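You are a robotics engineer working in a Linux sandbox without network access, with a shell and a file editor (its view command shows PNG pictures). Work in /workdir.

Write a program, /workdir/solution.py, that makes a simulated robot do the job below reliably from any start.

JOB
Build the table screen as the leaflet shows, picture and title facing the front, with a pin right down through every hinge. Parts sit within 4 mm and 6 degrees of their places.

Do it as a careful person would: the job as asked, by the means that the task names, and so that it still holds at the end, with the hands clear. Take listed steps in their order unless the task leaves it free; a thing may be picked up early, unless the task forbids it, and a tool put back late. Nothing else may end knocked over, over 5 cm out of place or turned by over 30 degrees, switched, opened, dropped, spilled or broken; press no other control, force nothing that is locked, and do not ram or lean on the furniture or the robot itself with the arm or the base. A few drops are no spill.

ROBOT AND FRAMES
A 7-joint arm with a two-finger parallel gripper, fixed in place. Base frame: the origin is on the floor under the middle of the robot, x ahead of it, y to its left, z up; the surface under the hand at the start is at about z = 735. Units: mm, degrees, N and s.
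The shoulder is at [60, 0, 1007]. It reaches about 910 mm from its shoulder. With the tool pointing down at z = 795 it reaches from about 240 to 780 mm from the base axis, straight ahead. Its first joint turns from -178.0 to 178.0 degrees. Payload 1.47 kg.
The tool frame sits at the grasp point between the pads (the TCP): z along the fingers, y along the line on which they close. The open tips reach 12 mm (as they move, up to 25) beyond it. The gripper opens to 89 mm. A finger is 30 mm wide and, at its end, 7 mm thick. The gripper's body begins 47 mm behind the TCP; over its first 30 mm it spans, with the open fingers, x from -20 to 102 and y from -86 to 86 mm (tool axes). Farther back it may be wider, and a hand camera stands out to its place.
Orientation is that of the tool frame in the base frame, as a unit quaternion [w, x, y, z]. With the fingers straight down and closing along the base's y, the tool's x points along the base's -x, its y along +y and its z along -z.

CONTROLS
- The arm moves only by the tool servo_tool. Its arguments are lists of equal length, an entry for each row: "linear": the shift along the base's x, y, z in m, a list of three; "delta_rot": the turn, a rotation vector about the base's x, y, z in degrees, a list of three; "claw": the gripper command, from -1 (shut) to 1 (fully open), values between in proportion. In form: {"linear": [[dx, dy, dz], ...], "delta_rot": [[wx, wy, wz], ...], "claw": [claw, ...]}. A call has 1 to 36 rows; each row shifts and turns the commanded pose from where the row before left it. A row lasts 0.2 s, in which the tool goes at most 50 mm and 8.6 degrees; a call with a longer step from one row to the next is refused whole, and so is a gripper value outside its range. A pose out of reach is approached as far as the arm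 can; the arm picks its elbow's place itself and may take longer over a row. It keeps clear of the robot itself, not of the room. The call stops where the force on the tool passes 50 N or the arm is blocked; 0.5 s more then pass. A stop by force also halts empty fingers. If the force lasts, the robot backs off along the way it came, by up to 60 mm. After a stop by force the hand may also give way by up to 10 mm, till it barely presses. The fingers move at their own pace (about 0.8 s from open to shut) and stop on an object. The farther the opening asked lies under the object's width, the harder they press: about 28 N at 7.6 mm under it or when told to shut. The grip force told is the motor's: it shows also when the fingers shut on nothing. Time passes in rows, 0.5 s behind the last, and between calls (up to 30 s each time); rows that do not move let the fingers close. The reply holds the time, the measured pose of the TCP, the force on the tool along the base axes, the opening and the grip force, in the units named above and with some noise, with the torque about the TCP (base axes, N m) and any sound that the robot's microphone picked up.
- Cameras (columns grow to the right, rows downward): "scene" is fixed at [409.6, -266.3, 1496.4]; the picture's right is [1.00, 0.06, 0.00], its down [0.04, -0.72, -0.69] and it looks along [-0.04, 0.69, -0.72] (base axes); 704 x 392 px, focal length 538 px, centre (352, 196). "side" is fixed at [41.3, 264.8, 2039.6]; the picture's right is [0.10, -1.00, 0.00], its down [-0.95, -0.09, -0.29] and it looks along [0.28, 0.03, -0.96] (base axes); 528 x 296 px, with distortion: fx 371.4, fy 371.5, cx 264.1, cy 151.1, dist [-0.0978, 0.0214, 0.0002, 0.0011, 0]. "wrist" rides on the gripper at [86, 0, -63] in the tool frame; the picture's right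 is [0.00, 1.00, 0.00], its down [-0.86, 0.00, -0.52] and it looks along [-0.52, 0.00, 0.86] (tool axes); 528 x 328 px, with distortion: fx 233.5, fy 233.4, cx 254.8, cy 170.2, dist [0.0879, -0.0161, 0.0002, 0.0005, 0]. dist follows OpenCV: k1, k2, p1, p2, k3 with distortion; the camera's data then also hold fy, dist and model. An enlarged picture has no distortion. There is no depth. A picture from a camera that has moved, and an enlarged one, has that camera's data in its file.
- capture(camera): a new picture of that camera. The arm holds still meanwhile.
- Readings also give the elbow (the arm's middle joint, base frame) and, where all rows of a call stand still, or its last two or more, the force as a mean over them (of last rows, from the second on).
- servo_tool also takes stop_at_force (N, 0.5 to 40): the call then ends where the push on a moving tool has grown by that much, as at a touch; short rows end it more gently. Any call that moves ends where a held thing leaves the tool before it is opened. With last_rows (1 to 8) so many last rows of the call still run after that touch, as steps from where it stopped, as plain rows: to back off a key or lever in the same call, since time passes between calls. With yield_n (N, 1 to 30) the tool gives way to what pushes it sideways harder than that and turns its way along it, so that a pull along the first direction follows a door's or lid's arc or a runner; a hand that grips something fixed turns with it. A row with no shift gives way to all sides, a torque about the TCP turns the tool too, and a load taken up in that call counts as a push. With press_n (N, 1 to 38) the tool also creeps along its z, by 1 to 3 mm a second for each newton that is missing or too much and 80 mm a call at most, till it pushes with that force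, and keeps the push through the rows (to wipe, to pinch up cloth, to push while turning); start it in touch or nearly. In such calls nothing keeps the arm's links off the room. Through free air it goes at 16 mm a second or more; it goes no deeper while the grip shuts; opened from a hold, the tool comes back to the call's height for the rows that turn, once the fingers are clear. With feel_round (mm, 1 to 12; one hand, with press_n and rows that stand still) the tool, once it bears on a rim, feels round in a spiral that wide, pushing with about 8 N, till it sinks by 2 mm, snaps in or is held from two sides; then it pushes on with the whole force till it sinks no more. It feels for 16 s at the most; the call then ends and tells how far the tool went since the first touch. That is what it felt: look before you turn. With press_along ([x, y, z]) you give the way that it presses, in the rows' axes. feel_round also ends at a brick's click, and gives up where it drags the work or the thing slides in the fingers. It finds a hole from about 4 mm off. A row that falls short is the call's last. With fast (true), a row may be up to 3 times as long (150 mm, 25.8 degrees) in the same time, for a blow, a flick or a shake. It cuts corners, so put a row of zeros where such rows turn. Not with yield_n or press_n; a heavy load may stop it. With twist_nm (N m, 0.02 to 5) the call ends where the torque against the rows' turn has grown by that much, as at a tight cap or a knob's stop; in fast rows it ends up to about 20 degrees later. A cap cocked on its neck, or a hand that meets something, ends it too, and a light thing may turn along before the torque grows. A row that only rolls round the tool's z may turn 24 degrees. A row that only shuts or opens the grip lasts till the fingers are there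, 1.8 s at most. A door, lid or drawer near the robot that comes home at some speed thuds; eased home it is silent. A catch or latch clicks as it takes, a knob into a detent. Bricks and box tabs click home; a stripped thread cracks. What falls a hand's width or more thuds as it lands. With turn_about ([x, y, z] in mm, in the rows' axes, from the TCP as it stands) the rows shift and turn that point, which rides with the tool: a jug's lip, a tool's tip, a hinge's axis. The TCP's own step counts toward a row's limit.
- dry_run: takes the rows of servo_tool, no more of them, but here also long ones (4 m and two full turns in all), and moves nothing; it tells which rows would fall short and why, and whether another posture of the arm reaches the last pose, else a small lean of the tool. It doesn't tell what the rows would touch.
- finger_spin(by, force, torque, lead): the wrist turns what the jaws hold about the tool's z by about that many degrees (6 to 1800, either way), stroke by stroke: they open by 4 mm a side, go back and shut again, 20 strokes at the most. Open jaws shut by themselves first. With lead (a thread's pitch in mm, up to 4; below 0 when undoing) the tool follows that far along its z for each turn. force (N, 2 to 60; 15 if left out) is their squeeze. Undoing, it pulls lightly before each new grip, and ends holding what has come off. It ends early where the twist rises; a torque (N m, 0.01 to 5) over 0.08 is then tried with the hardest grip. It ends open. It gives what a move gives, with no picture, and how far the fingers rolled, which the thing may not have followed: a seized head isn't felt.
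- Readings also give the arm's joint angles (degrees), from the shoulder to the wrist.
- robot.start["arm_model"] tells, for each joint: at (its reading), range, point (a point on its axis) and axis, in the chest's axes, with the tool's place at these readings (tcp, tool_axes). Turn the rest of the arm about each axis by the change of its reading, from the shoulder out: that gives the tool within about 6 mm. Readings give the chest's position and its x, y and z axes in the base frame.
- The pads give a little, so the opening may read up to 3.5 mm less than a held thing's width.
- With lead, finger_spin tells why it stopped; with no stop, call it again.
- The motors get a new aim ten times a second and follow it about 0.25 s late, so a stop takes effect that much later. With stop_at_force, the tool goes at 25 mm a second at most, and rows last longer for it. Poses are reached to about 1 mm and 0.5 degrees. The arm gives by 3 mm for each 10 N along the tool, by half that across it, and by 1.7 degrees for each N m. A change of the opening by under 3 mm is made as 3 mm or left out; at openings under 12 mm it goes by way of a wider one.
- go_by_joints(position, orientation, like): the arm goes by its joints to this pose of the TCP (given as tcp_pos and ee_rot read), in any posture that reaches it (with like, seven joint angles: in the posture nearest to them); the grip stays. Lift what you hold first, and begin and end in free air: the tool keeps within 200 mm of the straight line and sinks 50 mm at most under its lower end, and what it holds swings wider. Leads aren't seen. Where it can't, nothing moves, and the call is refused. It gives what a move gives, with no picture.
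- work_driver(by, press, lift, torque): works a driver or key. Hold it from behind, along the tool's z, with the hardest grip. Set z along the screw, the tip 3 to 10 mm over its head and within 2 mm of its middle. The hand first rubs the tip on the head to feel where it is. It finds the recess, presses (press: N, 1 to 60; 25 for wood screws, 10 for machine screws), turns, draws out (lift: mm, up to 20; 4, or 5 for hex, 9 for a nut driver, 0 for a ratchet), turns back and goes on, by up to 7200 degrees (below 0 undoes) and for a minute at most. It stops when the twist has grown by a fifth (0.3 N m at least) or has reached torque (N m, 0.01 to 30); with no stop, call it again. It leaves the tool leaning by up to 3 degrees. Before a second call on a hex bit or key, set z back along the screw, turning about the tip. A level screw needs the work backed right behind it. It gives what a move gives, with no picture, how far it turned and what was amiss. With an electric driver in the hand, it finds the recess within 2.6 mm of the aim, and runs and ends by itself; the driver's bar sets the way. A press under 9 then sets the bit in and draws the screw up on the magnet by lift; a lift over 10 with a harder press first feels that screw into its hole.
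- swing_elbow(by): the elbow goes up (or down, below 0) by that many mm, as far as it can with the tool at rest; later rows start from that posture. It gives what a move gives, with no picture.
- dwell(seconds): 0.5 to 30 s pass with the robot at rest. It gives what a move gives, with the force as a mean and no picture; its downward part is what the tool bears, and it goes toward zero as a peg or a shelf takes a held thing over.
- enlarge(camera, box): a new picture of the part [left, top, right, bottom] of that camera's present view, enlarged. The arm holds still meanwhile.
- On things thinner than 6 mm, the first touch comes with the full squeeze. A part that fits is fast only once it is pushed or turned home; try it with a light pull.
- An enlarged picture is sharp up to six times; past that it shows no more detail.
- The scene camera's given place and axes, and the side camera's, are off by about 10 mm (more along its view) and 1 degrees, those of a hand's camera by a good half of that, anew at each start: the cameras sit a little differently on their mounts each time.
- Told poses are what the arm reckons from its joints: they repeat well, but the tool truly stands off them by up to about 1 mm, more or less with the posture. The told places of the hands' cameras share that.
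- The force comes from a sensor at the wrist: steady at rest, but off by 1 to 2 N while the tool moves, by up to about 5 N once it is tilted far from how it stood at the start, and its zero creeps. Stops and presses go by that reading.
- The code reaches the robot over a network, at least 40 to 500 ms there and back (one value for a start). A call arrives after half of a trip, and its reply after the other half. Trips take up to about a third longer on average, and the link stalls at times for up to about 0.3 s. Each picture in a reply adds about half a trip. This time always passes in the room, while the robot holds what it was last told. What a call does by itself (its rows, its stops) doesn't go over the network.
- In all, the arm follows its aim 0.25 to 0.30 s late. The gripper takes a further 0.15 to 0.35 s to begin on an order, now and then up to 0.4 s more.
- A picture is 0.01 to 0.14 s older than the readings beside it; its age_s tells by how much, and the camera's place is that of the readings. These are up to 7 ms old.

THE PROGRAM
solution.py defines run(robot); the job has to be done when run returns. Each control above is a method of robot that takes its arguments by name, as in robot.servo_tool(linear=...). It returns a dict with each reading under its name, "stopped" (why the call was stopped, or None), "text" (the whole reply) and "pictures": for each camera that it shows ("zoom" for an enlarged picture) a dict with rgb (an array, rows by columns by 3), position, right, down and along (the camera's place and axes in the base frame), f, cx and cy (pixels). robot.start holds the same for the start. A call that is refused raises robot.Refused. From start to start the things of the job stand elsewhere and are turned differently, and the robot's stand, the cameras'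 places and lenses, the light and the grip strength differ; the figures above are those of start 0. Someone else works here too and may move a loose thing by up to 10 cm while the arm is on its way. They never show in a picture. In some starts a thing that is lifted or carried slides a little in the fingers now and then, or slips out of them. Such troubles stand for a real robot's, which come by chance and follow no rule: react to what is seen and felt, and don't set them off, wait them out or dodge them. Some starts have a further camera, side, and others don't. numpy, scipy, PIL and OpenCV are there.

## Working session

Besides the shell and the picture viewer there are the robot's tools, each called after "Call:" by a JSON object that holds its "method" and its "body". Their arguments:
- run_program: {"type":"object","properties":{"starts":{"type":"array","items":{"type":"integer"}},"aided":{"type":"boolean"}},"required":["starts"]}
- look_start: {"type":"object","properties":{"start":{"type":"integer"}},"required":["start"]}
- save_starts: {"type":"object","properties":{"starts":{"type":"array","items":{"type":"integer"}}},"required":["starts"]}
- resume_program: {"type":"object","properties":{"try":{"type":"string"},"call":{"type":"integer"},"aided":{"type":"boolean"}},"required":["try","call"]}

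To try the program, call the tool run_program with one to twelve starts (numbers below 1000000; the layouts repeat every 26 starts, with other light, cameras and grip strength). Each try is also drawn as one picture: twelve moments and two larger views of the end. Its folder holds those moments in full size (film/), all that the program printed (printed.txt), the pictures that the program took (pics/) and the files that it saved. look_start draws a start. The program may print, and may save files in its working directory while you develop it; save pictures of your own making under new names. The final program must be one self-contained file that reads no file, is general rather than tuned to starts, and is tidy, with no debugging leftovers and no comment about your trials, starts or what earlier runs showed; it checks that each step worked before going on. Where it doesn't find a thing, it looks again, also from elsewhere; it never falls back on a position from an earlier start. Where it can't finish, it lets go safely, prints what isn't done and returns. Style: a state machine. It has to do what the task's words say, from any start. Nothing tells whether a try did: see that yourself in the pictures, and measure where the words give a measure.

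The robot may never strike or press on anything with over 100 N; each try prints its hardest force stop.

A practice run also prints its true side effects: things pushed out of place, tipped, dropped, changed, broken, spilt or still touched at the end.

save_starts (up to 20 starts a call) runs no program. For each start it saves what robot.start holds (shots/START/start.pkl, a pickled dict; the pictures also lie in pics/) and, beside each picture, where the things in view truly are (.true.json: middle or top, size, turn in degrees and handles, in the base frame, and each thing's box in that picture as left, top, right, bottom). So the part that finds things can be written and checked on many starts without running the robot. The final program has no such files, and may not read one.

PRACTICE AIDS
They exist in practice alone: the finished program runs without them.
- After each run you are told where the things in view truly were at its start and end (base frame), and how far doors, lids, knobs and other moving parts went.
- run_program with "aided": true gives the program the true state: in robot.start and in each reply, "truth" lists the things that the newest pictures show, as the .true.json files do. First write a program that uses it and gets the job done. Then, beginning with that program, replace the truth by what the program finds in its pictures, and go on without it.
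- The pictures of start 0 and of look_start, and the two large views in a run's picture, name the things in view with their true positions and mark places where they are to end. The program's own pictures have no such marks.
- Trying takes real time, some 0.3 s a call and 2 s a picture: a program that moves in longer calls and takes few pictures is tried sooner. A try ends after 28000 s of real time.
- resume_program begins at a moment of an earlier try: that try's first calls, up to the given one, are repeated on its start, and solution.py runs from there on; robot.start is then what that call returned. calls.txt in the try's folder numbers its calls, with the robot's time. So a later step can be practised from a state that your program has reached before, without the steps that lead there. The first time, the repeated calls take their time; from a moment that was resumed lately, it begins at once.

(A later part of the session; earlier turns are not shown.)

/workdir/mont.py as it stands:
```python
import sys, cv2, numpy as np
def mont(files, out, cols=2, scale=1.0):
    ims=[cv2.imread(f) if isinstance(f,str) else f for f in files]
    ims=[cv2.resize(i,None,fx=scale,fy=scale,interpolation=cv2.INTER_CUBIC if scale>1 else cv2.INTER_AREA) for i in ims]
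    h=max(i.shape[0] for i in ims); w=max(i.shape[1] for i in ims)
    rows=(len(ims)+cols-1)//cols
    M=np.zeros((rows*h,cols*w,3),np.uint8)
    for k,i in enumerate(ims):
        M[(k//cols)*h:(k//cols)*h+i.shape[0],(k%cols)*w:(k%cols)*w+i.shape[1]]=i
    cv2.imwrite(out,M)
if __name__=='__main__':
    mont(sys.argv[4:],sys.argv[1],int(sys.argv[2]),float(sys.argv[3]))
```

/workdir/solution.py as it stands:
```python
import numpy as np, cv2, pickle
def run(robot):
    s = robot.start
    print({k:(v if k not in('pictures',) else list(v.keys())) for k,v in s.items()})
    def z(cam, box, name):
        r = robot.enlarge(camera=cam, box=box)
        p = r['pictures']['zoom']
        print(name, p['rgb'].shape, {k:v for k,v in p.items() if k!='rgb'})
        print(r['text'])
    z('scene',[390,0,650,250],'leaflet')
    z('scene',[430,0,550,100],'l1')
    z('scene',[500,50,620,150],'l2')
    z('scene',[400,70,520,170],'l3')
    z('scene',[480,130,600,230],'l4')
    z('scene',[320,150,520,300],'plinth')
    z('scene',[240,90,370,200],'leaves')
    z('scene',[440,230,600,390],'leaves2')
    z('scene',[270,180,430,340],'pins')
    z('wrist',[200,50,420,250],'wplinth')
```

View /workdir/tmp/a.png

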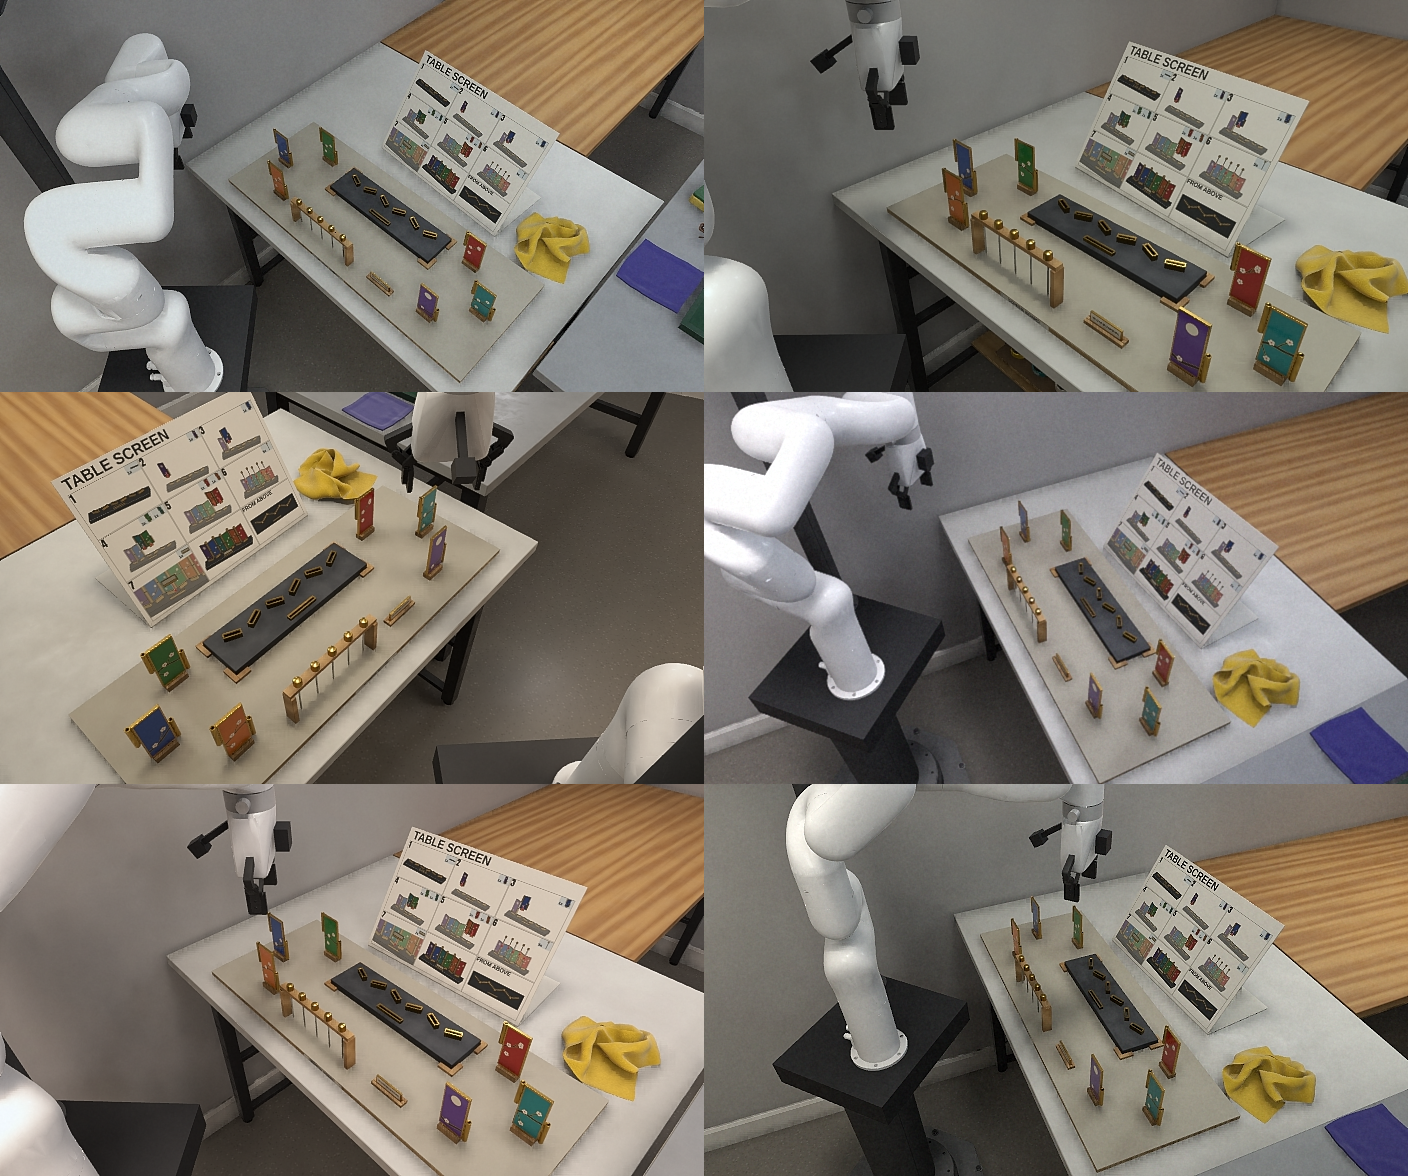

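View /workdir/tmp/b.png

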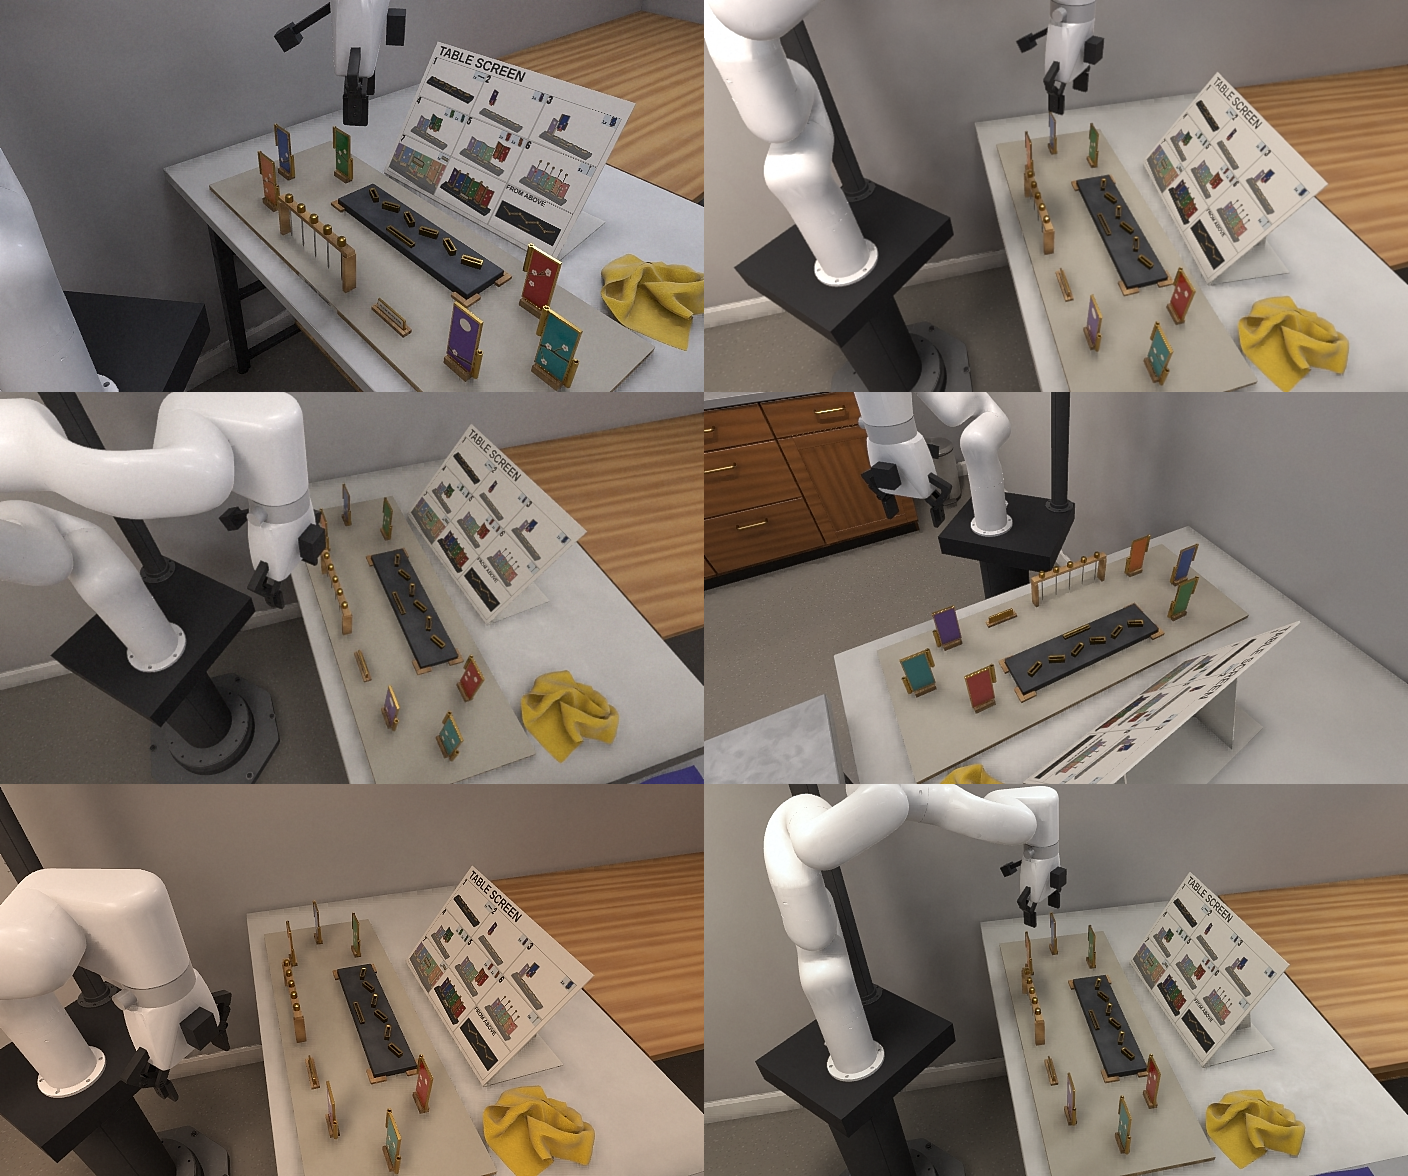

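```bash
cd /workdir && cat > an.py <<'EOF'
import json,glob,pickle,numpy as np
for s in range(16):
    st=pickle.load(open(f'shots/{s}/start.pkl','rb'))
    T={}
    for f in glob.glob(f'shots/{s}/pics/*.true.json'):
        for t in json.load(open(f))['things']:
            k=(t['name'],tuple(t['centre']))
            if k not in T: T[k]=t
    b=[t for t in T.values() if t['name']=='slate plinth'][0]
    a=np.radians(b['yaw']); R=np.array([[np.cos(a),-np.sin(a)],[np.sin(a),np.cos(a)]])
    print('start',s,list(st['pictures']),'tcp',st['tcp_pos'],st['ee_rot'],'plinth',b['centre'],b['yaw'],b['size'],b['foot_top_z'],'chest',st['chest position'], 'J',st['joint angles'])
    out=[]
    for t in sorted(T.values(),key=lambda t:t['name']):
        if t is b: continue
        p=R.T@(np.array(t['centre'][:2])-b['centre'][:2])
        out.append('%s(%.0f,%.0f,%.0f|%.0f)'%(t['name'][:10],p[0],p[1],t['centre'][2]-b['foot_top_z'][0],t['yaw']-b['yaw']))
    print('     ',' '.join(out))
EOF
python3 an.py
```

```text
start 0 ['scene', 'wrist', 'side'] tcp [373.7, 357.4, 1019.2] [0.0, 0.0, 1.0, 0.0] plinth [489.0, 416.0, 762.0] -45.0 [340.0, 92.0, 30.0] [747.0, 777.0] chest [0.1, -0.1, 1007.1] J [46.5, -0.5, 2.2, 108.8, 0.0, 71.6, -131.3]
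      blue scree(-330,-65,56|0) green scre(-245,25,56|0) hinge pin(-139,-173,50|0) hinge pin(-102,-173,50|0) hinge pin(-64,-173,50|0) hinge pin(-25,-173,50|0) hinge pin(12,-173,50|0) orange scr(-250,-151,56|0) purple scr(255,-150,56|0) red screen(241,25,56|0) screen boa(-0,-55,35|0) screen lea(1,247,121|-5) teal scree(335,-65,56|0) title plat(125,-165,12|0)Traceback (most recent call last):
  File "/workdir/an.py", line 9, in <module>
    b=[t for t in T.values() if t['name']=='slate plinth'][0]
      ~~~~~~~~~~~~~~~~~~~~~~~~~~~~~~~~~~~~~~~~~~~~~~~~~~~~^^^
IndexError: list index out of range
```

```bash
cd /workdir && cat shots/1/pics/000_scene.true.json; echo; cat shots/2/pics/000_scene.true.json | head -c 1500; python3 -c "
import pickle
s=pickle.load(open('shots/1/start.pkl','rb')); print(s.keys()); print(s['text'])"
```

```text
{"time_s": 0.0, "things": [{"name": "purple screen leaf", "centre": [563.0, 130.0, 803.0], "size": [55.0, 8.0, 112.0], "yaw": -45.0, "tilt": 0, "foot_top_z": [747.0, 859.0], "box": [417, 283, 440, 322]}, {"name": "blue screen leaf", "centre": [210.0, 603.0, 803.0], "size": [64.0, 8.0, 112.0], "yaw": -45.0, "tilt": 0, "foot_top_z": [747.0, 859.0], "box": [273, 128, 293, 166]}, {"name": "teal screen leaf", "centre": [680.0, 133.0, 803.0], "size": [64.0, 8.0, 112.0], "yaw": -45.0, "tilt": 0, "foot_top_z": [747.0, 859.0], "box": [471, 280, 497, 321]}, {"name": "green screen leaf", "centre": [334.0, 607.0, 803.0], "size": [64.0, 8.0, 112.0], "yaw": -45.0, "tilt": 0, "foot_top_z": [747.0, 859.0], "box": [319, 127, 338, 165]}, {"name": "orange screen leaf", "centre": [206.0, 486.0, 803.0], "size": [64.0, 8.0, 112.0], "yaw": -45.0, "tilt": 0, "foot_top_z": [747.0, 859.0], "box": [267, 160, 289, 199]}, {"name": "red screen leaf", "centre": [677.0, 263.0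, 803.0], "size": [55.0, 8.0, 112.0], "yaw": -45.0, "tilt": 0, "foot_top_z": [747.0, 859.0], "box": [463, 231, 487, 269]}, {"name": "hinge pin", "centre": [268.0, 392.0, 797.0], "size": [15.0, 15.0, 92.0], "yaw": -45.0, "tilt": 0, "foot_top_z": [751.0, 842.0], "box": [296, 199, 302, 222]}, {"name": "hinge pin", "centre": [295.0, 366.0, 797.0], "size": [15.0, 15.0, 92.0], "yaw": -45.0, "tilt": 0, "foot_top_z": [751.0, 842.0], "box": [306, 207, 313, 230]}, {"name": "hinge pin", "centre": [322.0, 339.0, 797.0], "size": [15.0, 15.0, 92.0], "yaw": -45.0, "tilt": 0, "foot_top_z": [751.0, 842.0], "box": [317, 216, 324, 240]}, {"name": "hinge pin", "centre": [349.0, 312.0, 797.0], "size": [15.0, 15.0, 92.0], "yaw": -45.0, "tilt": 0, "foot_top_z": [751.0, 842.0], "box": [328, 225, 335, 248]}, {"name": "hinge pin", "centre": [375.0, 285.0, 797.0], "size": [15.0, 15.0, 92.0], "yaw": -45.0, "tilt": 0, "foot_top_z": [751.0, 842.0], "box": [339, 234, 346, 258]}, {"name": "title plate", "centre": [461.0, 211.0, 759.0], "size": [60.0, 4.0, 25.0], "yaw": -45.0, "tilt": 0, "foot_top_z": [747.0, 772.0], "box": [370, 271, 390, 292]}]}
{"time_s": 0.0, "things": [{"name": "purple screen leaf", "centre": [563.0, 130.0, 803.0], "size": [55.0, 8.0, 112.0], "yaw": -45.0, "tilt": 0, "foot_top_z": [747.0, 859.0], "box": [465, 306, 508, 383]}, {"name": "blue screen leaf", "centre": [210.0, 603.0, 803.0], "size": [64.0, 8.0, 112.0], "yaw": -45.0, "tilt": 0, "foot_top_z": [747.0, 859.0], "box": [249, 139, 274, 193]}, {"name": "teal screen leaf", "centre": [680.0, 133.0, 803.0], "size": [64.0, 8.0, 112.0], "yaw": -45.0, "tilt": 0, "foot_top_z": [747.0, 859.0], "box": [551, 302, 604, 382]}, {"name": "green screen leaf", "centre": [334.0, 607.0, 803.0], "size": [64.0, 8.0, 112.0], "yaw": -45.0, "tilt": 0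, "foot_top_z": [747.0, 859.0], "box": [310, 138, 334, 192]}, {"name": "orange screen leaf", "centre": [206.0, 486.0, 803.0], "size": [64.0, 8.0, 112.0], "yaw": -45.0, "tilt": 0, "foot_top_z": [747.0, 859.0], "box": [238, 168, 266, 227]}, {"name": "red screen leaf", "centre": [677.0, 263.0, 803.0], "size": [55.0, 8.0, 112.0], "yaw": -45.0, "tilt": 0, "foot_top_z": [747.0, 859.0], "box": [525, 242, 568, 310]}, {"name": "hinge pin", "centre": [268.0, 392.0, 797.0], "size": [15.0, 15.0, 92.0], "yaw": -45.0, "tilt": 0, "foot_top_z": [751.0, 842.0], "box": [275, 210, 284, 254]}, {"name": "hinge pin", "centre": [295.0, 366.0, 797.0], "size": [15.0, 15.0, 92.0], "yaw": -45.0, "tilt": 0, "foot_top_z": [751.0, 842.0], "box": [290, 219, 299, 264]}, {"name": "hinge pin", "centre": [322.0, 339.0, 797.0], "size": [15.0, 15.0, 92.0], dict_keys(['stopped', 'text', 't', 'tcp_pos', 'ee_rot', 'contact_force', 'moment', 'finger_gap', 'gripper_force', 'joint angles', 'elbow', 'chest position', 'chest axes', 'pictures', 'arm_model'])
t: 0.0
tcp_pos: [16.2, 417.5, 998.5]
ee_rot: [0.0, 0.0, 1.0, 0.0]
contact_force: [0.0, 0.0, 0.0]
moment: [0.0, 0.0, 0.0]
finger_gap: 88.8
gripper_force: 0.1
joint angles: [96.0, -10.6, 0.0, 123.1, 0.0, 67.5, -84.0]
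elbow: [59.9, -2.1, 1304.8]
chest position: [0.1, -0.0, 1007.2]
chest axes: [[1.0, 0.0, 0.0], [0.0, 1.0, 0.0], [0.0, 0.0, 1.0]]
```

```bash
cd /workdir && cat > an.py <<'EOF'
import json,glob,pickle,numpy as np,sys
for s in sorted(int(x.split('/')[1]) for x in glob.glob('shots/*')):
    st=pickle.load(open(f'shots/{s}/start.pkl','rb'))
    T={}
    for f in glob.glob(f'shots/{s}/pics/*.true.json'):
        for t in json.load(open(f))['things']:
            k=(t['name'],tuple(t['centre']))
            if k not in T: T[k]=t
    b=[t for t in T.values() if t['name']=='title plate'][0]
    a=np.radians(b['yaw']); R=np.array([[np.cos(a),-np.sin(a)],[np.sin(a),np.cos(a)]])
    print('start',s,list(st['pictures']),'tcp',st['tcp_pos'],st['ee_rot'],'title',b['centre'],b['yaw'],'chest',st['chest position'], 'J',st['joint angles'])
    out=[]
    for t in sorted(T.values(),key=lambda t:t['name']):
        if t is b: continue
        p=R.T@(np.array(t['centre'][:2])-b['centre'][:2])+[125,-110]
        out.append('%s(%.0f,%.0f,%.0f|%.0f)'%(t['name'][:6],p[0],p[1],t['centre'][2]-b['foot_top_z'][0],t['yaw']-b['yaw']))
    print('     ',' '.join(out))
    for c in st['pictures']:
        p=st['pictures'][c]; print('      ',c,p['rgb'].shape,np.round(p['position']),p['f'],p.get('dist'))
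EOF
python3 an.py
```

```text
start 0 ['scene', 'wrist', 'side'] tcp [373.7, 357.4, 1019.2] [0.0, 0.0, 1.0, 0.0] title [461.0, 211.0, 759.0] -45.0 chest [0.1, -0.1, 1007.1] J [46.5, -0.5, 2.2, 108.8, 0.0, 71.6, -131.3]
      blue s(-330,-10,56|0) green (-245,80,56|0) hinge (-139,-118,50|0) hinge (-102,-118,50|0) hinge (-64,-118,50|0) hinge (-26,-118,50|0) hinge (12,-118,50|0) orange(-250,-96,56|0) purple(254,-95,56|0) red sc(241,80,56|0) screen(-0,-0,35|0) screen(1,302,121|-5) slate (-0,55,15|0) teal s(335,-10,56|0)
       scene (392, 704, 3) [ 410. -266. 1496.] 538.5 None
       wrist (328, 528, 3) [ 287.  358. 1082.] 233.5 [ 0.0879 -0.0161  0.0002  0.0005  0.    ]
       side (296, 528, 3) [  41.  265. 2040.] 371.4 [-0.0978  0.0214  0.0002  0.0011  0.    ]
start 1 ['scene', 'wrist', 'side'] tcp [16.2, 417.5, 998.5] [0.0, 0.0, 1.0, 0.0] title [461.0, 211.0, 759.0] -45.0 chest [0.1, -0.0, 1007.2] J [96.0, -10.6, 0.0, 123.1, 0.0, 67.5, -84.0]
      blue s(-330,-10,56|0) green (-245,80,56|0) hinge (-139,-118,50|0) hinge (-102,-118,50|0) hinge (-64,-118,50|0) hinge (-26,-118,50|0) hinge (12,-118,50|0) orange(-250,-96,56|0) purple(254,-95,56|0) red sc(241,80,56|0) teal s(335,-10,56|0)
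       scene (392, 704, 3) [ 408. -420. 1857.] 538.5 None
       wrist (328, 528, 3) [ -70.  417. 1061.] 233.5 [ 0.0879 -0.0161  0.0002  0.0005  0.    ]
       side (296, 528, 3) [ 251.  323. 1756.] 302.1 [-0.0978  0.0214  0.0002  0.0011  0.    ]
start 2 ['scene', 'wrist', 'side'] tcp [117.7, 476.9, 988.6] [-0.001, 0.001, 1.0, 0.001] title [461.0, 211.0, 759.0] -45.0 chest [-0.0, 0.3, 1007.2] J [82.9, 1.2, 0.2, 112.0, 0.1, 66.8, -96.9]
      blue s(-330,-10,56|0) green (-245,80,56|0) hinge (-139,-118,50|0) hinge (-102,-118,50|0) hinge (-64,-118,50|0) hinge (-26,-118,50|0) hinge (12,-118,50|0) orange(-250,-96,56|0) purple(254,-95,56|0) red sc(241,80,56|0) screen(-0,-0,35|0) slate (-0,55,15|0) teal s(335,-10,56|0)
       scene (392, 704, 3) [ 371. -370. 1372.] 538.5 None
       wrist (328, 528, 3) [  31.  476. 1051.] 233.5 [ 0.0879 -0.0161  0.0002  0.0005  0.    ]
       side (296, 528, 3) [ 197.  126. 1706.] 347.8 [-0.0978  0.0214  0.0002  0.0011  0.    ]
start 3 ['scene', 'wrist', 'side'] tcp [414.6, 205.7, 1065.5] [0.0, 0.0, 1.0, 0.0] title [426.0, 246.0, 759.0] -45.0 chest [0.2, -0.0, 1007.2] J [65.4, -16.0, -30.5, 114.7, -8.2, 79.2, -142.6]
      blue s(-330,-10,56|0) green (-246,80,56|0) hinge (-140,-118,50|0) hinge (-102,-118,50|0) hinge (-65,-118,50|0) hinge (-26,-118,50|0) hinge (12,-118,50|0) orange(-250,-95,56|0) purple(254,-95,56|0) red sc(240,80,56|0) screen(-0,-0,35|0) slate (-0,55,15|0) teal s(335,-10,56|0)
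       scene (392, 704, 3) [-192.  364. 1534.] 538.5 None
       wrist (328, 528, 3) [ 328.  206. 1128.] 233.5 [ 0.0879 -0.0161  0.0002  0.0005  0.    ]
       side (296, 528, 3) [ 504.  312. 1739.] 255.2 [-0.0978  0.0214  0.0002  0.0011  0.    ]
start 4 ['scene', 'wrist', 'side'] tcp [63.4, 359.4, 1007.6] [-0.001, 0.0, 1.0, -0.001] title [496.0, 175.0, 759.0] -45.0 chest [0.1, -0.0, 1007.0] J [87.5, -22.7, 1.7, 132.5, 0.7, 70.3, -91.3]
      blue s(-330,-10,56|0) green (-245,80,56|0) hinge (-140,-118,50|0) hinge (-102,-118,50|0) hinge (-64,-118,50|0) hinge (-26,-118,50|0) hinge (12,-117,50|0) orange(-250,-94,56|0) purple(255,-94,56|0) red sc(240,80,56|0) teal s(335,-9,56|0)
       scene (392, 704, 3) [ 721. -485. 1778.] 538.5 None
       wrist (328, 528, 3) [ -22.  360. 1070.] 233.5 [ 0.0879 -0.0161  0.0002  0.0005  0.    ]
       side (296, 528, 3) [ 459.   75. 1734.] 242.6 [-0.0978  0.0214  0.0002  0.0011  0.    ]
start 5 ['scene', 'wrist', 'side'] tcp [275.4, 432.1, 1042.9] [0.001, 0.0, 1.0, 0.0] title [496.0, 246.0, 759.0] -45.0 chest [-0.0, -0.0, 1006.9] J [60.8, 0.6, 2.8, 103.7, -0.1, 75.6, -116.4]
      blue s(-330,-10,56|0) green (-245,80,56|0) hinge (-140,-118,50|0) hinge (-102,-118,50|0) hinge (-64,-118,50|0) hinge (-26,-118,50|0) hinge (13,-118,50|0) orange(-250,-94,56|0) purple(255,-94,56|0) red sc(240,80,56|0) screen(1,0,35|0) slate (1,55,15|0) teal s(336,-10,56|0)
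       scene (392, 704, 3) [ 452. -281. 1454.] 489.5 None
       wrist (328, 528, 3) [ 189.  432. 1106.] 233.5 [ 0.0879 -0.0161  0.0002  0.0005  0.    ]
       side (296, 528, 3) [ 584.  317. 2092.] 371.4 [-0.0978  0.0214  0.0002  0.0011  0.    ]
start 6 ['scene', 'wrist', 'side'] tcp [425.8, 301.9, 1095.1] [0.0, 0.0, 1.0, 0.0] title [461.0, 140.0, 759.0] -45.0 chest [0.0, 0.0, 1007.1] J [39.0, -0.6, 0.5, 96.6, 0.0, 84.0, -140.5]
      blue s(-330,-10,56|0) green (-245,80,56|0) hinge (-140,-118,50|0) hinge (-102,-118,50|0) hinge (-64,-118,50|0) hinge (-26,-118,50|0) hinge (12,-118,50|0) orange(-250,-95,56|0) purple(254,-95,56|0) red sc(240,80,56|0) screen(-0,-0,35|0) screen(-40,302,121|6) slate (-0,55,15|0) teal s(335,-10,56|0)
       scene (392, 704, 3) [ 765. -598. 1672.] 538.5 None
       wrist (328, 528, 3) [ 339.  302. 1158.] 233.5 [ 0.0879 -0.0161  0.0002  0.0005  0.    ]
       side (296, 528, 3) [ 619.   74. 1717.] 286.5 [-0.0978  0.0214  0.0002  0.0011  0.    ]
start 7 ['scene', 'wrist', 'side'] tcp [400.7, 298.3, 1068.6] [0.0, 0.0, 1.0, 0.0] title [461.0, 211.0, 759.0] -45.0 chest [-0.1, -0.1, 1007.0] J [41.2, -5.2, 0.0, 106.0, 0.0, 79.2, -138.8]
      blue s(-330,-10,56|0) green (-245,80,56|0) hinge (-139,-118,50|0) hinge (-102,-118,50|0) hinge (-64,-118,50|0) hinge (-26,-118,50|0) hinge (12,-118,50|0) orange(-250,-96,56|0) purple(254,-95,56|0) red sc(241,80,56|0) screen(-0,-0,35|0) screen(-18,285,121|4) slate (-0,55,15|0) teal s(335,-10,56|0)
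       scene (392, 704, 3) [ 481. -372. 1374.] 538.5 None
       wrist (328, 528, 3) [ 315.  299. 1131.] 233.5 [ 0.0879 -0.0161  0.0002  0.0005  0.    ]
       side (296, 528, 3) [ 113.  182. 2062.] 371.4 [-0.0978  0.0214  0.0002  0.0011  0.    ]
start 8 ['scene', 'wrist', 'side'] tcp [394.2, 360.1, 1066.4] [0.0, 0.0, 1.0, 0.0] title [496.0, 175.0, 759.0] -45.0 chest [0.1, -0.1, 1007.1] J [45.8, 2.4, 1.4, 97.8, -0.1, 79.8, -132.8]
      blue s(-330,-10,56|0) green (-245,80,56|0) hinge (-140,-118,50|0) hinge (-102,-118,50|0) hinge (-64,-118,50|0) hinge (-26,-118,50|0) hinge (12,-117,50|0) orange(-250,-94,56|0) purple(255,-94,56|0) red sc(240,80,56|0) screen(-0,1,35|0) screen(-7,300,121|-5) slate (1,55,15|0) teal s(335,-9,56|0)
       scene (392, 704, 3) [ 719. -272. 1453.] 421.4 None
       wrist (328, 528, 3) [ 309.  360. 1129.] 233.5 [ 0.0879 -0.0161  0.0002  0.0005  0.    ]
       side (296, 528, 3) [ 308.  184. 2086.] 371.4 [-0.0978  0.0214  0.0002  0.0011  0.    ]
start 9 ['scene', 'wrist', 'side'] tcp [392.8, 108.8, 1074.0] [0.0, 0.0, 1.0, 0.0] title [496.0, 175.0, 759.0] -45.0 chest [-0.0, -0.0, 1006.9] J [71.4, -34.8, -38.8, 122.4, -21.0, 86.3, -140.7]
      blue s(-330,-10,56|0) green (-245,80,56|0) hinge (-140,-118,50|0) hinge (-102,-118,50|0) hinge (-64,-118,50|0) hinge (-26,-118,50|0) hinge (12,-117,50|0) orange(-250,-94,56|0) purple(255,-94,56|0) red sc(240,80,56|0) screen(-0,1,35|0) slate (1,55,15|0) teal s(335,-9,56|0)
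       scene (392, 704, 3) [ 657. -200. 1570.] 403.0 None
       wrist (328, 528, 3) [ 306.  110. 1137.] 233.5 [ 0.0879 -0.0161  0.0002  0.0005  0.    ]
       side (296, 528, 3) [ 110.  279. 1700.] 332.6 [-0.0978  0.0214  0.0002  0.0011  0.    ]
start 10 ['scene', 'wrist', 'side'] tcp [460.6, 43.4, 1036.6] [0.0, 0.001, 1.0, 0.001] title [426.0, 175.0, 759.0] -45.0 chest [-0.1, -0.2, 1007.0] J [89.4, -43.8, -60.9, 118.1, -37.2, 87.6, -141.0]
      blue s(-330,-10,56|0) green (-246,80,56|0) hinge (-140,-118,50|0) hinge (-102,-118,50|0) hinge (-65,-118,50|0) hinge (-26,-118,50|0) hinge (11,-118,50|0) orange(-250,-95,56|0) purple(254,-95,56|0) red sc(240,80,56|0) screen(-1,0,35|0) slate (-0,55,15|0) teal s(334,-10,56|0)
       scene (392, 704, 3) [1006.  477. 1457.] 406.3 None
       wrist (328, 528, 3) [ 374.   43. 1099.] 233.5 [ 0.0879 -0.0161  0.0002  0.0005  0.    ]
       side (296, 528, 3) [ 176.  175. 1747.] 284.8 [-0.0978  0.0214  0.0002  0.0011  0.    ]
start 11 ['scene', 'wrist', 'side'] tcp [460.8, 39.0, 992.7] [0.001, 0.0, 1.0, 0.0] title [496.0, 246.0, 759.0] -45.0 chest [0.0, -0.2, 1007.0] J [88.7, -45.2, -64.5, 124.1, -40.4, 81.8, -140.3]
      blue s(-330,-10,56|0) green (-245,80,56|0) hinge (-140,-118,50|0) hinge (-102,-118,50|0) hinge (-64,-118,50|0) hinge (-26,-118,50|0) hinge (13,-118,50|0) orange(-250,-94,56|0) purple(255,-94,56|0) red sc(240,80,56|0) screen(1,0,35|0) teal s(336,-10,56|0)
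       scene (392, 704, 3) [ 815. -155. 1449.] 420.2 None
       wrist (328, 528, 3) [ 374.   38. 1055.] 233.5 [ 0.0879 -0.0161  0.0002  0.0005  0.    ]
       side (296, 528, 3) [ 219.  169. 1703.] 308.7 [-0.0978  0.0214  0.0002  0.0011  0.    ]
start 12 ['scene', 'wrist', 'side'] tcp [301.5, 417.5, 1008.3] [0.0, 0.0, 1.0, 0.0] title [461.0, 211.0, 759.0] -45.0 chest [-0.1, 0.1, 1007.0] J [56.5, 1.1, 3.5, 108.8, -0.1, 70.1, -119.9]
      blue s(-330,-10,56|0) green (-245,80,56|0) hinge (-139,-118,50|0) hinge (-102,-118,50|0) hinge (-64,-118,50|0) hinge (-26,-118,50|0) hinge (12,-118,50|0) orange(-250,-96,56|0) purple(254,-95,56|0) red sc(241,80,56|0) screen(-0,-0,35|0) screen(-44,308,121|6) slate (-0,55,15|0) teal s(335,-10,56|0)
       scene (392, 704, 3) [ 909. -456. 1664.] 538.5 None
       wrist (328, 528, 3) [ 216.  417. 1071.] 233.5 [ 0.0879 -0.0161  0.0002  0.0005  0.    ]
       side (296, 528, 3) [ 495.   57. 1718.] 259.5 [-0.0978  0.0214  0.0002  0.0011  0.    ]
start 13 ['scene', 'wrist', 'side'] tcp [306.9, 358.1, 1076.7] [0.0, 0.0, 1.0, 0.0] title [390.0, 211.0, 759.0] -45.0 chest [-0.1, -0.2, 1007.1] J [54.1, -8.6, 1.2, 108.2, 0.2, 80.3, -124.8]
      blue s(-330,-10,56|0) green (-245,80,56|0) hinge (-139,-118,50|0) hinge (-102,-118,50|0) hinge (-64,-118,50|0) hinge (-26,-118,50|0) hinge (13,-118,50|0) orange(-249,-95,56|0) purple(255,-94,56|0) red sc(241,80,56|0) screen(1,0,35|0) slate (1,55,15|0) teal s(336,-10,56|0)
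       scene (392, 704, 3) [ 497. -122. 1609.] 454.0 None
       wrist (328, 528, 3) [ 220.  359. 1139.] 233.5 [ 0.0879 -0.0161  0.0002  0.0005  0.    ]
       side (296, 528, 3) [ -61.  377. 2042.] 371.4 [-0.0978  0.0214  0.0002  0.0011  0.    ]
start 14 ['scene', 'wrist', 'side'] tcp [460.6, 44.2, 1035.8] [0.0, 0.001, 1.0, 0.0] title [532.0, 140.0, 759.0] -45.0 chest [-0.1, 0.1, 1007.1] J [89.5, -43.8, -60.9, 118.2, -37.3, 87.5, -140.8]
      blue s(-330,-10,56|0) green (-246,80,56|0) hinge (-140,-118,50|0) hinge (-102,-118,50|0) hinge (-65,-118,50|0) hinge (-26,-118,50|0) hinge (12,-118,50|0) orange(-250,-95,56|0) purple(254,-95,56|0) red sc(240,80,56|0) screen(-0,-0,35|0) slate (-0,55,15|0) teal s(335,-10,56|0)
       scene (392, 704, 3) [ 931.  545. 1569.] 450.1 None
       wrist (328, 528, 3) [ 374.   45. 1099.] 233.5 [ 0.0879 -0.0161  0.0002  0.0005  0.    ]
       side (296, 528, 3) [ 403.   37. 1753.] 329.9 [-0.0978  0.0214  0.0002  0.0011  0.    ]
start 15 ['scene', 'wrist', 'side'] tcp [401.5, 352.0, 1075.3] [0.0, -0.001, 1.0, 0.0] title [496.0, 246.0, 759.0] -45.0 chest [0.0, -0.2, 1007.2] J [44.3, 2.3, 1.6, 96.5, 0.0, 81.3, -134.1]
      blue s(-330,-10,56|0) green (-245,80,56|0) hinge (-140,-118,50|0) hinge (-102,-118,50|0) hinge (-64,-118,50|0) hinge (-26,-118,50|0) hinge (13,-118,50|0) orange(-250,-94,56|0) purple(255,-94,56|0) red sc(240,80,56|0) screen(1,0,35|0) slate (1,55,15|0) teal s(336,-10,56|0)
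       scene (392, 704, 3) [ 505. -175. 1561.] 490.3 None
       wrist (328, 528, 3) [ 316.  351. 1138.] 233.5 [ 0.0879 -0.0161  0.0002  0.0005  0.    ]
       side (296, 528, 3) [ 145.  170. 2058.] 371.4 [-0.0978  0.0214  0.0002  0.0011  0.    ]
```

```bash
cd /workdir && cat > explib.py <<'EOF'
import numpy as np, cv2, pickle
from scipy.spatial.transform import Rotation as Rot
def quatR(q): return Rot.from_quat([q[1],q[2],q[3],q[0]]).as_matrix()
def Rz(d): return Rot.from_euler('z',d,degrees=True).as_matrix()
def Ry(d): return Rot.from_euler('y',d,degrees=True).as_matrix()
def Rx(d): return Rot.from_euler('x',d,degrees=True).as_matrix()
DOWN=np.diag([1.,-1,-1])
class X:
    def __init__(s,robot):
        s.r=robot; s.last=robot.start; s.claw=1.0; s.log=[]
        s.B=np.array([450.,377.,747.]); s.byaw=-45
    def pose(s): return np.array(s.last['tcp_pos']),quatR(s.last['ee_rot'])
    def b(s,x,y,z): return s.B+Rz(s.byaw)@np.array([x,y,z],float)
    def ori(s,yaw,lean=0,roll=0): return Rz(s.byaw+yaw)@DOWN@Ry(lean)@Rx(roll)
    def move(s,p,R=None,claw=None,step=40,rstep=8,hold=0,via=None,**kw):
        p0,R0=s.pose()
        if R is None: R=R0
        if claw is not None: s.claw=claw
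        d=np.array(p)-p0; w=Rot.from_matrix(R@R0.T).as_rotvec(degrees=True)
        n=max(1,int(np.ceil(max(np.linalg.norm(d)/step,np.linalg.norm(w)/rstep))))
        n=min(n,36-hold)
        s.last=s.r.servo_tool(linear=[list(d/n/1000)]*n+[[0,0,0]]*hold,delta_rot=[list(w/n)]*n+[[0,0,0]]*hold,claw=[s.claw]*(n+hold),**kw)
        p1,R1=s.pose()
        print('move err',np.round(p1-p,2),'rot',np.round(Rot.from_matrix(R1@R.T).as_rotvec(degrees=True),2),'F',s.last['contact_force'],'gap',s.last['finger_gap'],'J',s.last['joint angles'],s.last['stopped'],list(s.last.get('pictures',{})))
        return s.last
    def zoom(s,box=None,cam='wrist',tag=''):
        if box is None: r=s.r.capture(camera=cam); p=r['pictures'][cam]
        else: r=s.r.enlarge(camera=cam,box=[int(v) for v in box]); p=r['pictures']['zoom']
        s.log.append(dict(tag=tag,pic=p,tcp=s.last['tcp_pos'],q=s.last['ee_rot'],gap=s.last['finger_gap'],reply={k:v for k,v in r.items() if k not in('pictures','truth')}))
        return p
    def px(s,P,cam=None):
        p,R=s.pose()
        c=p+R@np.array([86,0,-63.]); A=np.array([[0,1,0],[-.8565,0,-.5162],[-.5162,0,.8565]])@R.T
        q=A@(P-c); x,y=q[:2]/q[2]; r2=x*x+y*y; k=1+.0879*r2-.0161*r2*r2
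        return np.array([254.8+233.5*x*k,170.2+233.5*y*k])
    def zoom_at(s,P,mag,tag=''):
        u,v=s.px(P); w,h=264/mag,164/mag
        u=np.clip(u,w,528-w); v=np.clip(v,h,328-h)
        return s.zoom([u-w,v-h,u+w,v+h],tag=tag)
    def aim(s,P,R,dist):
        "tool position so that the camera's axis passes through P at dist"
        return P-R@(np.array([86,0,-63.])+dist*np.array([-.5162,0,.8565]))
    def save(s,name='log.pkl'): pickle.dump(s.log,open(name,'wb'))
EOF
cat > e1.py <<'EOF'
def run(robot):
    x=X(robot)
    P=x.b(0,55,30)
    R=x.ori(-135)
    r=x.move(x.aim(P,R,330),R); print(r['text']); print(r.keys())
    r=x.move(x.aim(P,R,330),R)
    x.zoom(); x.zoom_at(P,2); print(x.log[-1]['reply'], x.log[-2]['reply'])
    for yaw in (-135,-180,-225,-270,-315,-360,-405):
        R=x.ori(yaw)
        x.move(x.aim(P,R,300),R)
        x.zoom_at(P,1.6,'plinth')
    x.save()
EOF
cat explib.py e1.py > solution.py
```

```text
(no output)
```

Call:
{"method": "run_program", "body": {"starts": [0], "aided": true}}

```text
start 0: the program ran to its end; ended at 16 s after 18 calls; force stops 0; side effects: none; picture: runs/004_start0/film.png
truly, at the start (base frame, mm): purple screen leaf middle [563.0, 130.0, 803.0], turned -45.0 degrees; blue screen leaf middle [210.0, 603.0, 803.0], turned -45.0 degrees; teal screen leaf middle [680.0, 133.0, 803.0], turned -45.0 degrees; green screen leaf middle [334.0, 607.0, 803.0], turned -45.0 degrees; orange screen leaf middle [206.0, 486.0, 803.0], turned -45.0 degrees; red screen leaf middle [677.0, 263.0, 803.0], turned -45.0 degrees; hinge pin middle [268.0, 392.0, 797.0], turned -45.0 degrees; hinge pin middle [295.0, 366.0, 797.0], turned -45.0 degrees; hinge pin middle [322.0, 339.0, 797.0], turned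 -45.0 degrees; hinge pin middle [349.0, 312.0, 797.0], turned -45.0 degrees; hinge pin middle [375.0, 285.0, 797.0], turned -45.0 degrees; title plate middle [461.0, 211.0, 759.0], turned -45.0 degrees; screen board middle [450.0, 377.0, 782.0], turned -45.0 degrees; slate plinth middle [489.0, 416.0, 762.0], turned -45.0 degrees; screen leaflet middle [665.0, 590.0, 868.0], turned -50.0 degrees
truly, at the end (base frame, mm): purple screen leaf middle [563.0, 130.0, 803.0], turned -45.0 degrees; blue screen leaf middle [210.0, 603.0, 803.0], turned -45.0 degrees; teal screen leaf middle [680.0, 133.0, 803.0], turned -45.0 degrees; green screen leaf middle [334.0, 607.0, 803.0], turned -45.0 degrees; orange screen leaf middle [206.0, 486.0, 803.0], turned -45.0 degrees; red screen leaf middle [677.0, 263.0, 803.0], turned -45.0 degrees; hinge pin middle [268.0, 392.0, 797.0], turned -45.0 degrees; hinge pin middle [295.0, 366.0, 797.0], turned -45.0 degrees; hinge pin middle [322.0, 339.0, 797.0], turned -45.0 degrees; hinge pin middle [349.0, 312.0, 797.0], turned -45.0 degrees; hinge pin middle [375.0, 285.0, 797.0], turned -45.0 degrees; title plate middle [461.0, 211.0, 759.0], turned -45.0 degrees; slate plinth middle [489.0, 416.0, 762.0], turned -45.0 degrees; screen board middle [450.0, 377.0, 782.0], turned -45.0 degrees; screen leaflet middle [665.0, 590.0, 868.0], turned -50.0 degrees
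move err [0.66 0.21 0.75] rot [ 0.  0. -0.] F [-0.2, 0.1, -0.4] gap 88.7 J [47.2, 12.6, 3.5, 96.2, -0.8, 71.2, -129.1] None []
t: 1.8
tcp_pos: [405.2, 416.1, 997.4]
ee_rot: [0.0, 0.0, 1.0, 0.0]
contact_force: [-0.2, 0.1, -0.4]
moment: [-0.02, -0.04, 0.0]
finger_gap: 88.7
gripper_force: 0.1
joint angles: [47.2, 12.6, 3.5, 96.2, -0.8, 71.2, -129.1]
elbow: [136.0, 87.1, 1281.2]
joints allow a turn about the tool's z of: [310.0, -50.0]
chest position: [0.1, -0.1, 1007.1]
chest axes: [[1.0, 0.0, 0.0], [0.0, 1.0, 0.0], [0.0, 0.0, 1.0]]
dict_keys(['stopped', 'text', 't', 'tcp_pos', 'ee_rot', 'contact_force', 'moment', 'finger_gap', 'gripper_force', 'joint angles', 'elbow', "joints allow a turn about the tool's z of", 'chest position', 'chest axes', 'truth', 'pictures'])
move err [-0.54 -0.19 -0.75] rot [ 0.  0. -0.] F [-0.2, -0.1, -0.1] gap 88.7 J [47.2, 12.5, 3.5, 96.6, -0.8, 70.9, -129.0] None []
{'stopped': None, 'text': '2.02 times; it has an f, cx and cy of its own', '2.02 times; it has an f, cx and cy of its own': ''} {'stopped': None, 'text': 'taken', 'taken': ''}
move err [-0.43 -0.19 -0.05] rot [ 0.  0. -0.] F [-0.8, -0.1, 0.0] gap 88.7 J [46.3, 15.2, 3.3, 97.1, -0.9, 67.7, -130.2] None []
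move err [0.4  0.22 0.85] rot [-0.17  0.19  0.23] F [-0.1, 0.0, -0.1] gap 88.7 J [51.2, 26.0, -0.7, 81.4, 0.3, 72.8, -84.7] None []
move err [-0.49 -0.45 -0.65] rot [-0.08 -0.24 -0.16] F [0.0, -0.3, 0.1] gap 88.7 J [54.7, 37.6, -10.1, 64.0, 6.1, 78.8, -44.3] None []
move err [-0.28 -0.48 -0.05] rot [0.   0.   0.03] F [-0.2, -0.2, 0.2] gap 88.7 J [52.4, 44.5, -16.2, 53.2, 11.4, 83.5, -5.6] None []
move err [-0.05  1.01 -0.35] rot [ 0.11  0.   -0.11] F [0.2, 0.1, 0.1] gap 88.7 J [53.7, 40.1, -23.5, 62.2, 15.2, 80.5, 32.8] None []
move err [-0.78 -0.9   1.25] rot [-0.11  0.04 -0.18] F [-0.2, 0.3, -0.1] gap 88.7 J [63.6, 30.0, -35.3, 81.0, 17.3, 74.5, 72.4] None []
move err [ 0.41  0.37 -0.35] rot [0.   0.   0.32] F [-0.2, -0.7, 0.3] gap 88.7 J [75.9, 20.5, -43.4, 96.2, 14.9, 69.3, 118.6] None []
```

```bash
cd /workdir && ls . runs runs/004_start0 runs/004_start0/pics && cat runs/004_start0/calls.txt | head -30
```

```text
.:
an.py
e1.py
explib.py
mont.py
pics
runs
shots
solution.py
start0
tmp

runs:
001_start0
004_start0

runs/004_start0:
calls.txt
film
film.png
log.pkl
pics
printed.txt
solution.py

runs/004_start0/pics:
000_scene.json
000_scene.png
000_side.json
000_side.png
000_wrist.json
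000_wrist.png
003_wrist.json
003_wrist.png
004_zoom.json
004_zoom.png
006_zoom.json
006_zoom.png
009_zoom.json
009_zoom.png
011_zoom.json
011_zoom.png
013_zoom.json
013_zoom.png
016_zoom.json
016_zoom.png
018_zoom.json
018_zoom.png
020_zoom.json
020_zoom.png
1 1.8 s servo_tool
2 3.4 s servo_tool
3 3.5 s capture
4 3.6 s enlarge
5 4.6 s servo_tool
6 4.6 s enlarge
7 6.5 s servo_tool
8 6.6 s enlarge
9 8.4 s servo_tool
10 8.5 s enlarge
11 10.3 s servo_tool
12 10.4 s enlarge
13 12.2 s servo_tool
14 12.3 s enlarge
15 14.2 s servo_tool
16 14.2 s enlarge
17 16.1 s servo_tool
18 16.2 s enlarge
```

```bash
cd /workdir && P=runs/004_start0/pics; python3 mont.py tmp/a.png 3 1 $P/003_wrist.png $P/0*_zoom.png
```

```text
(no output)
```

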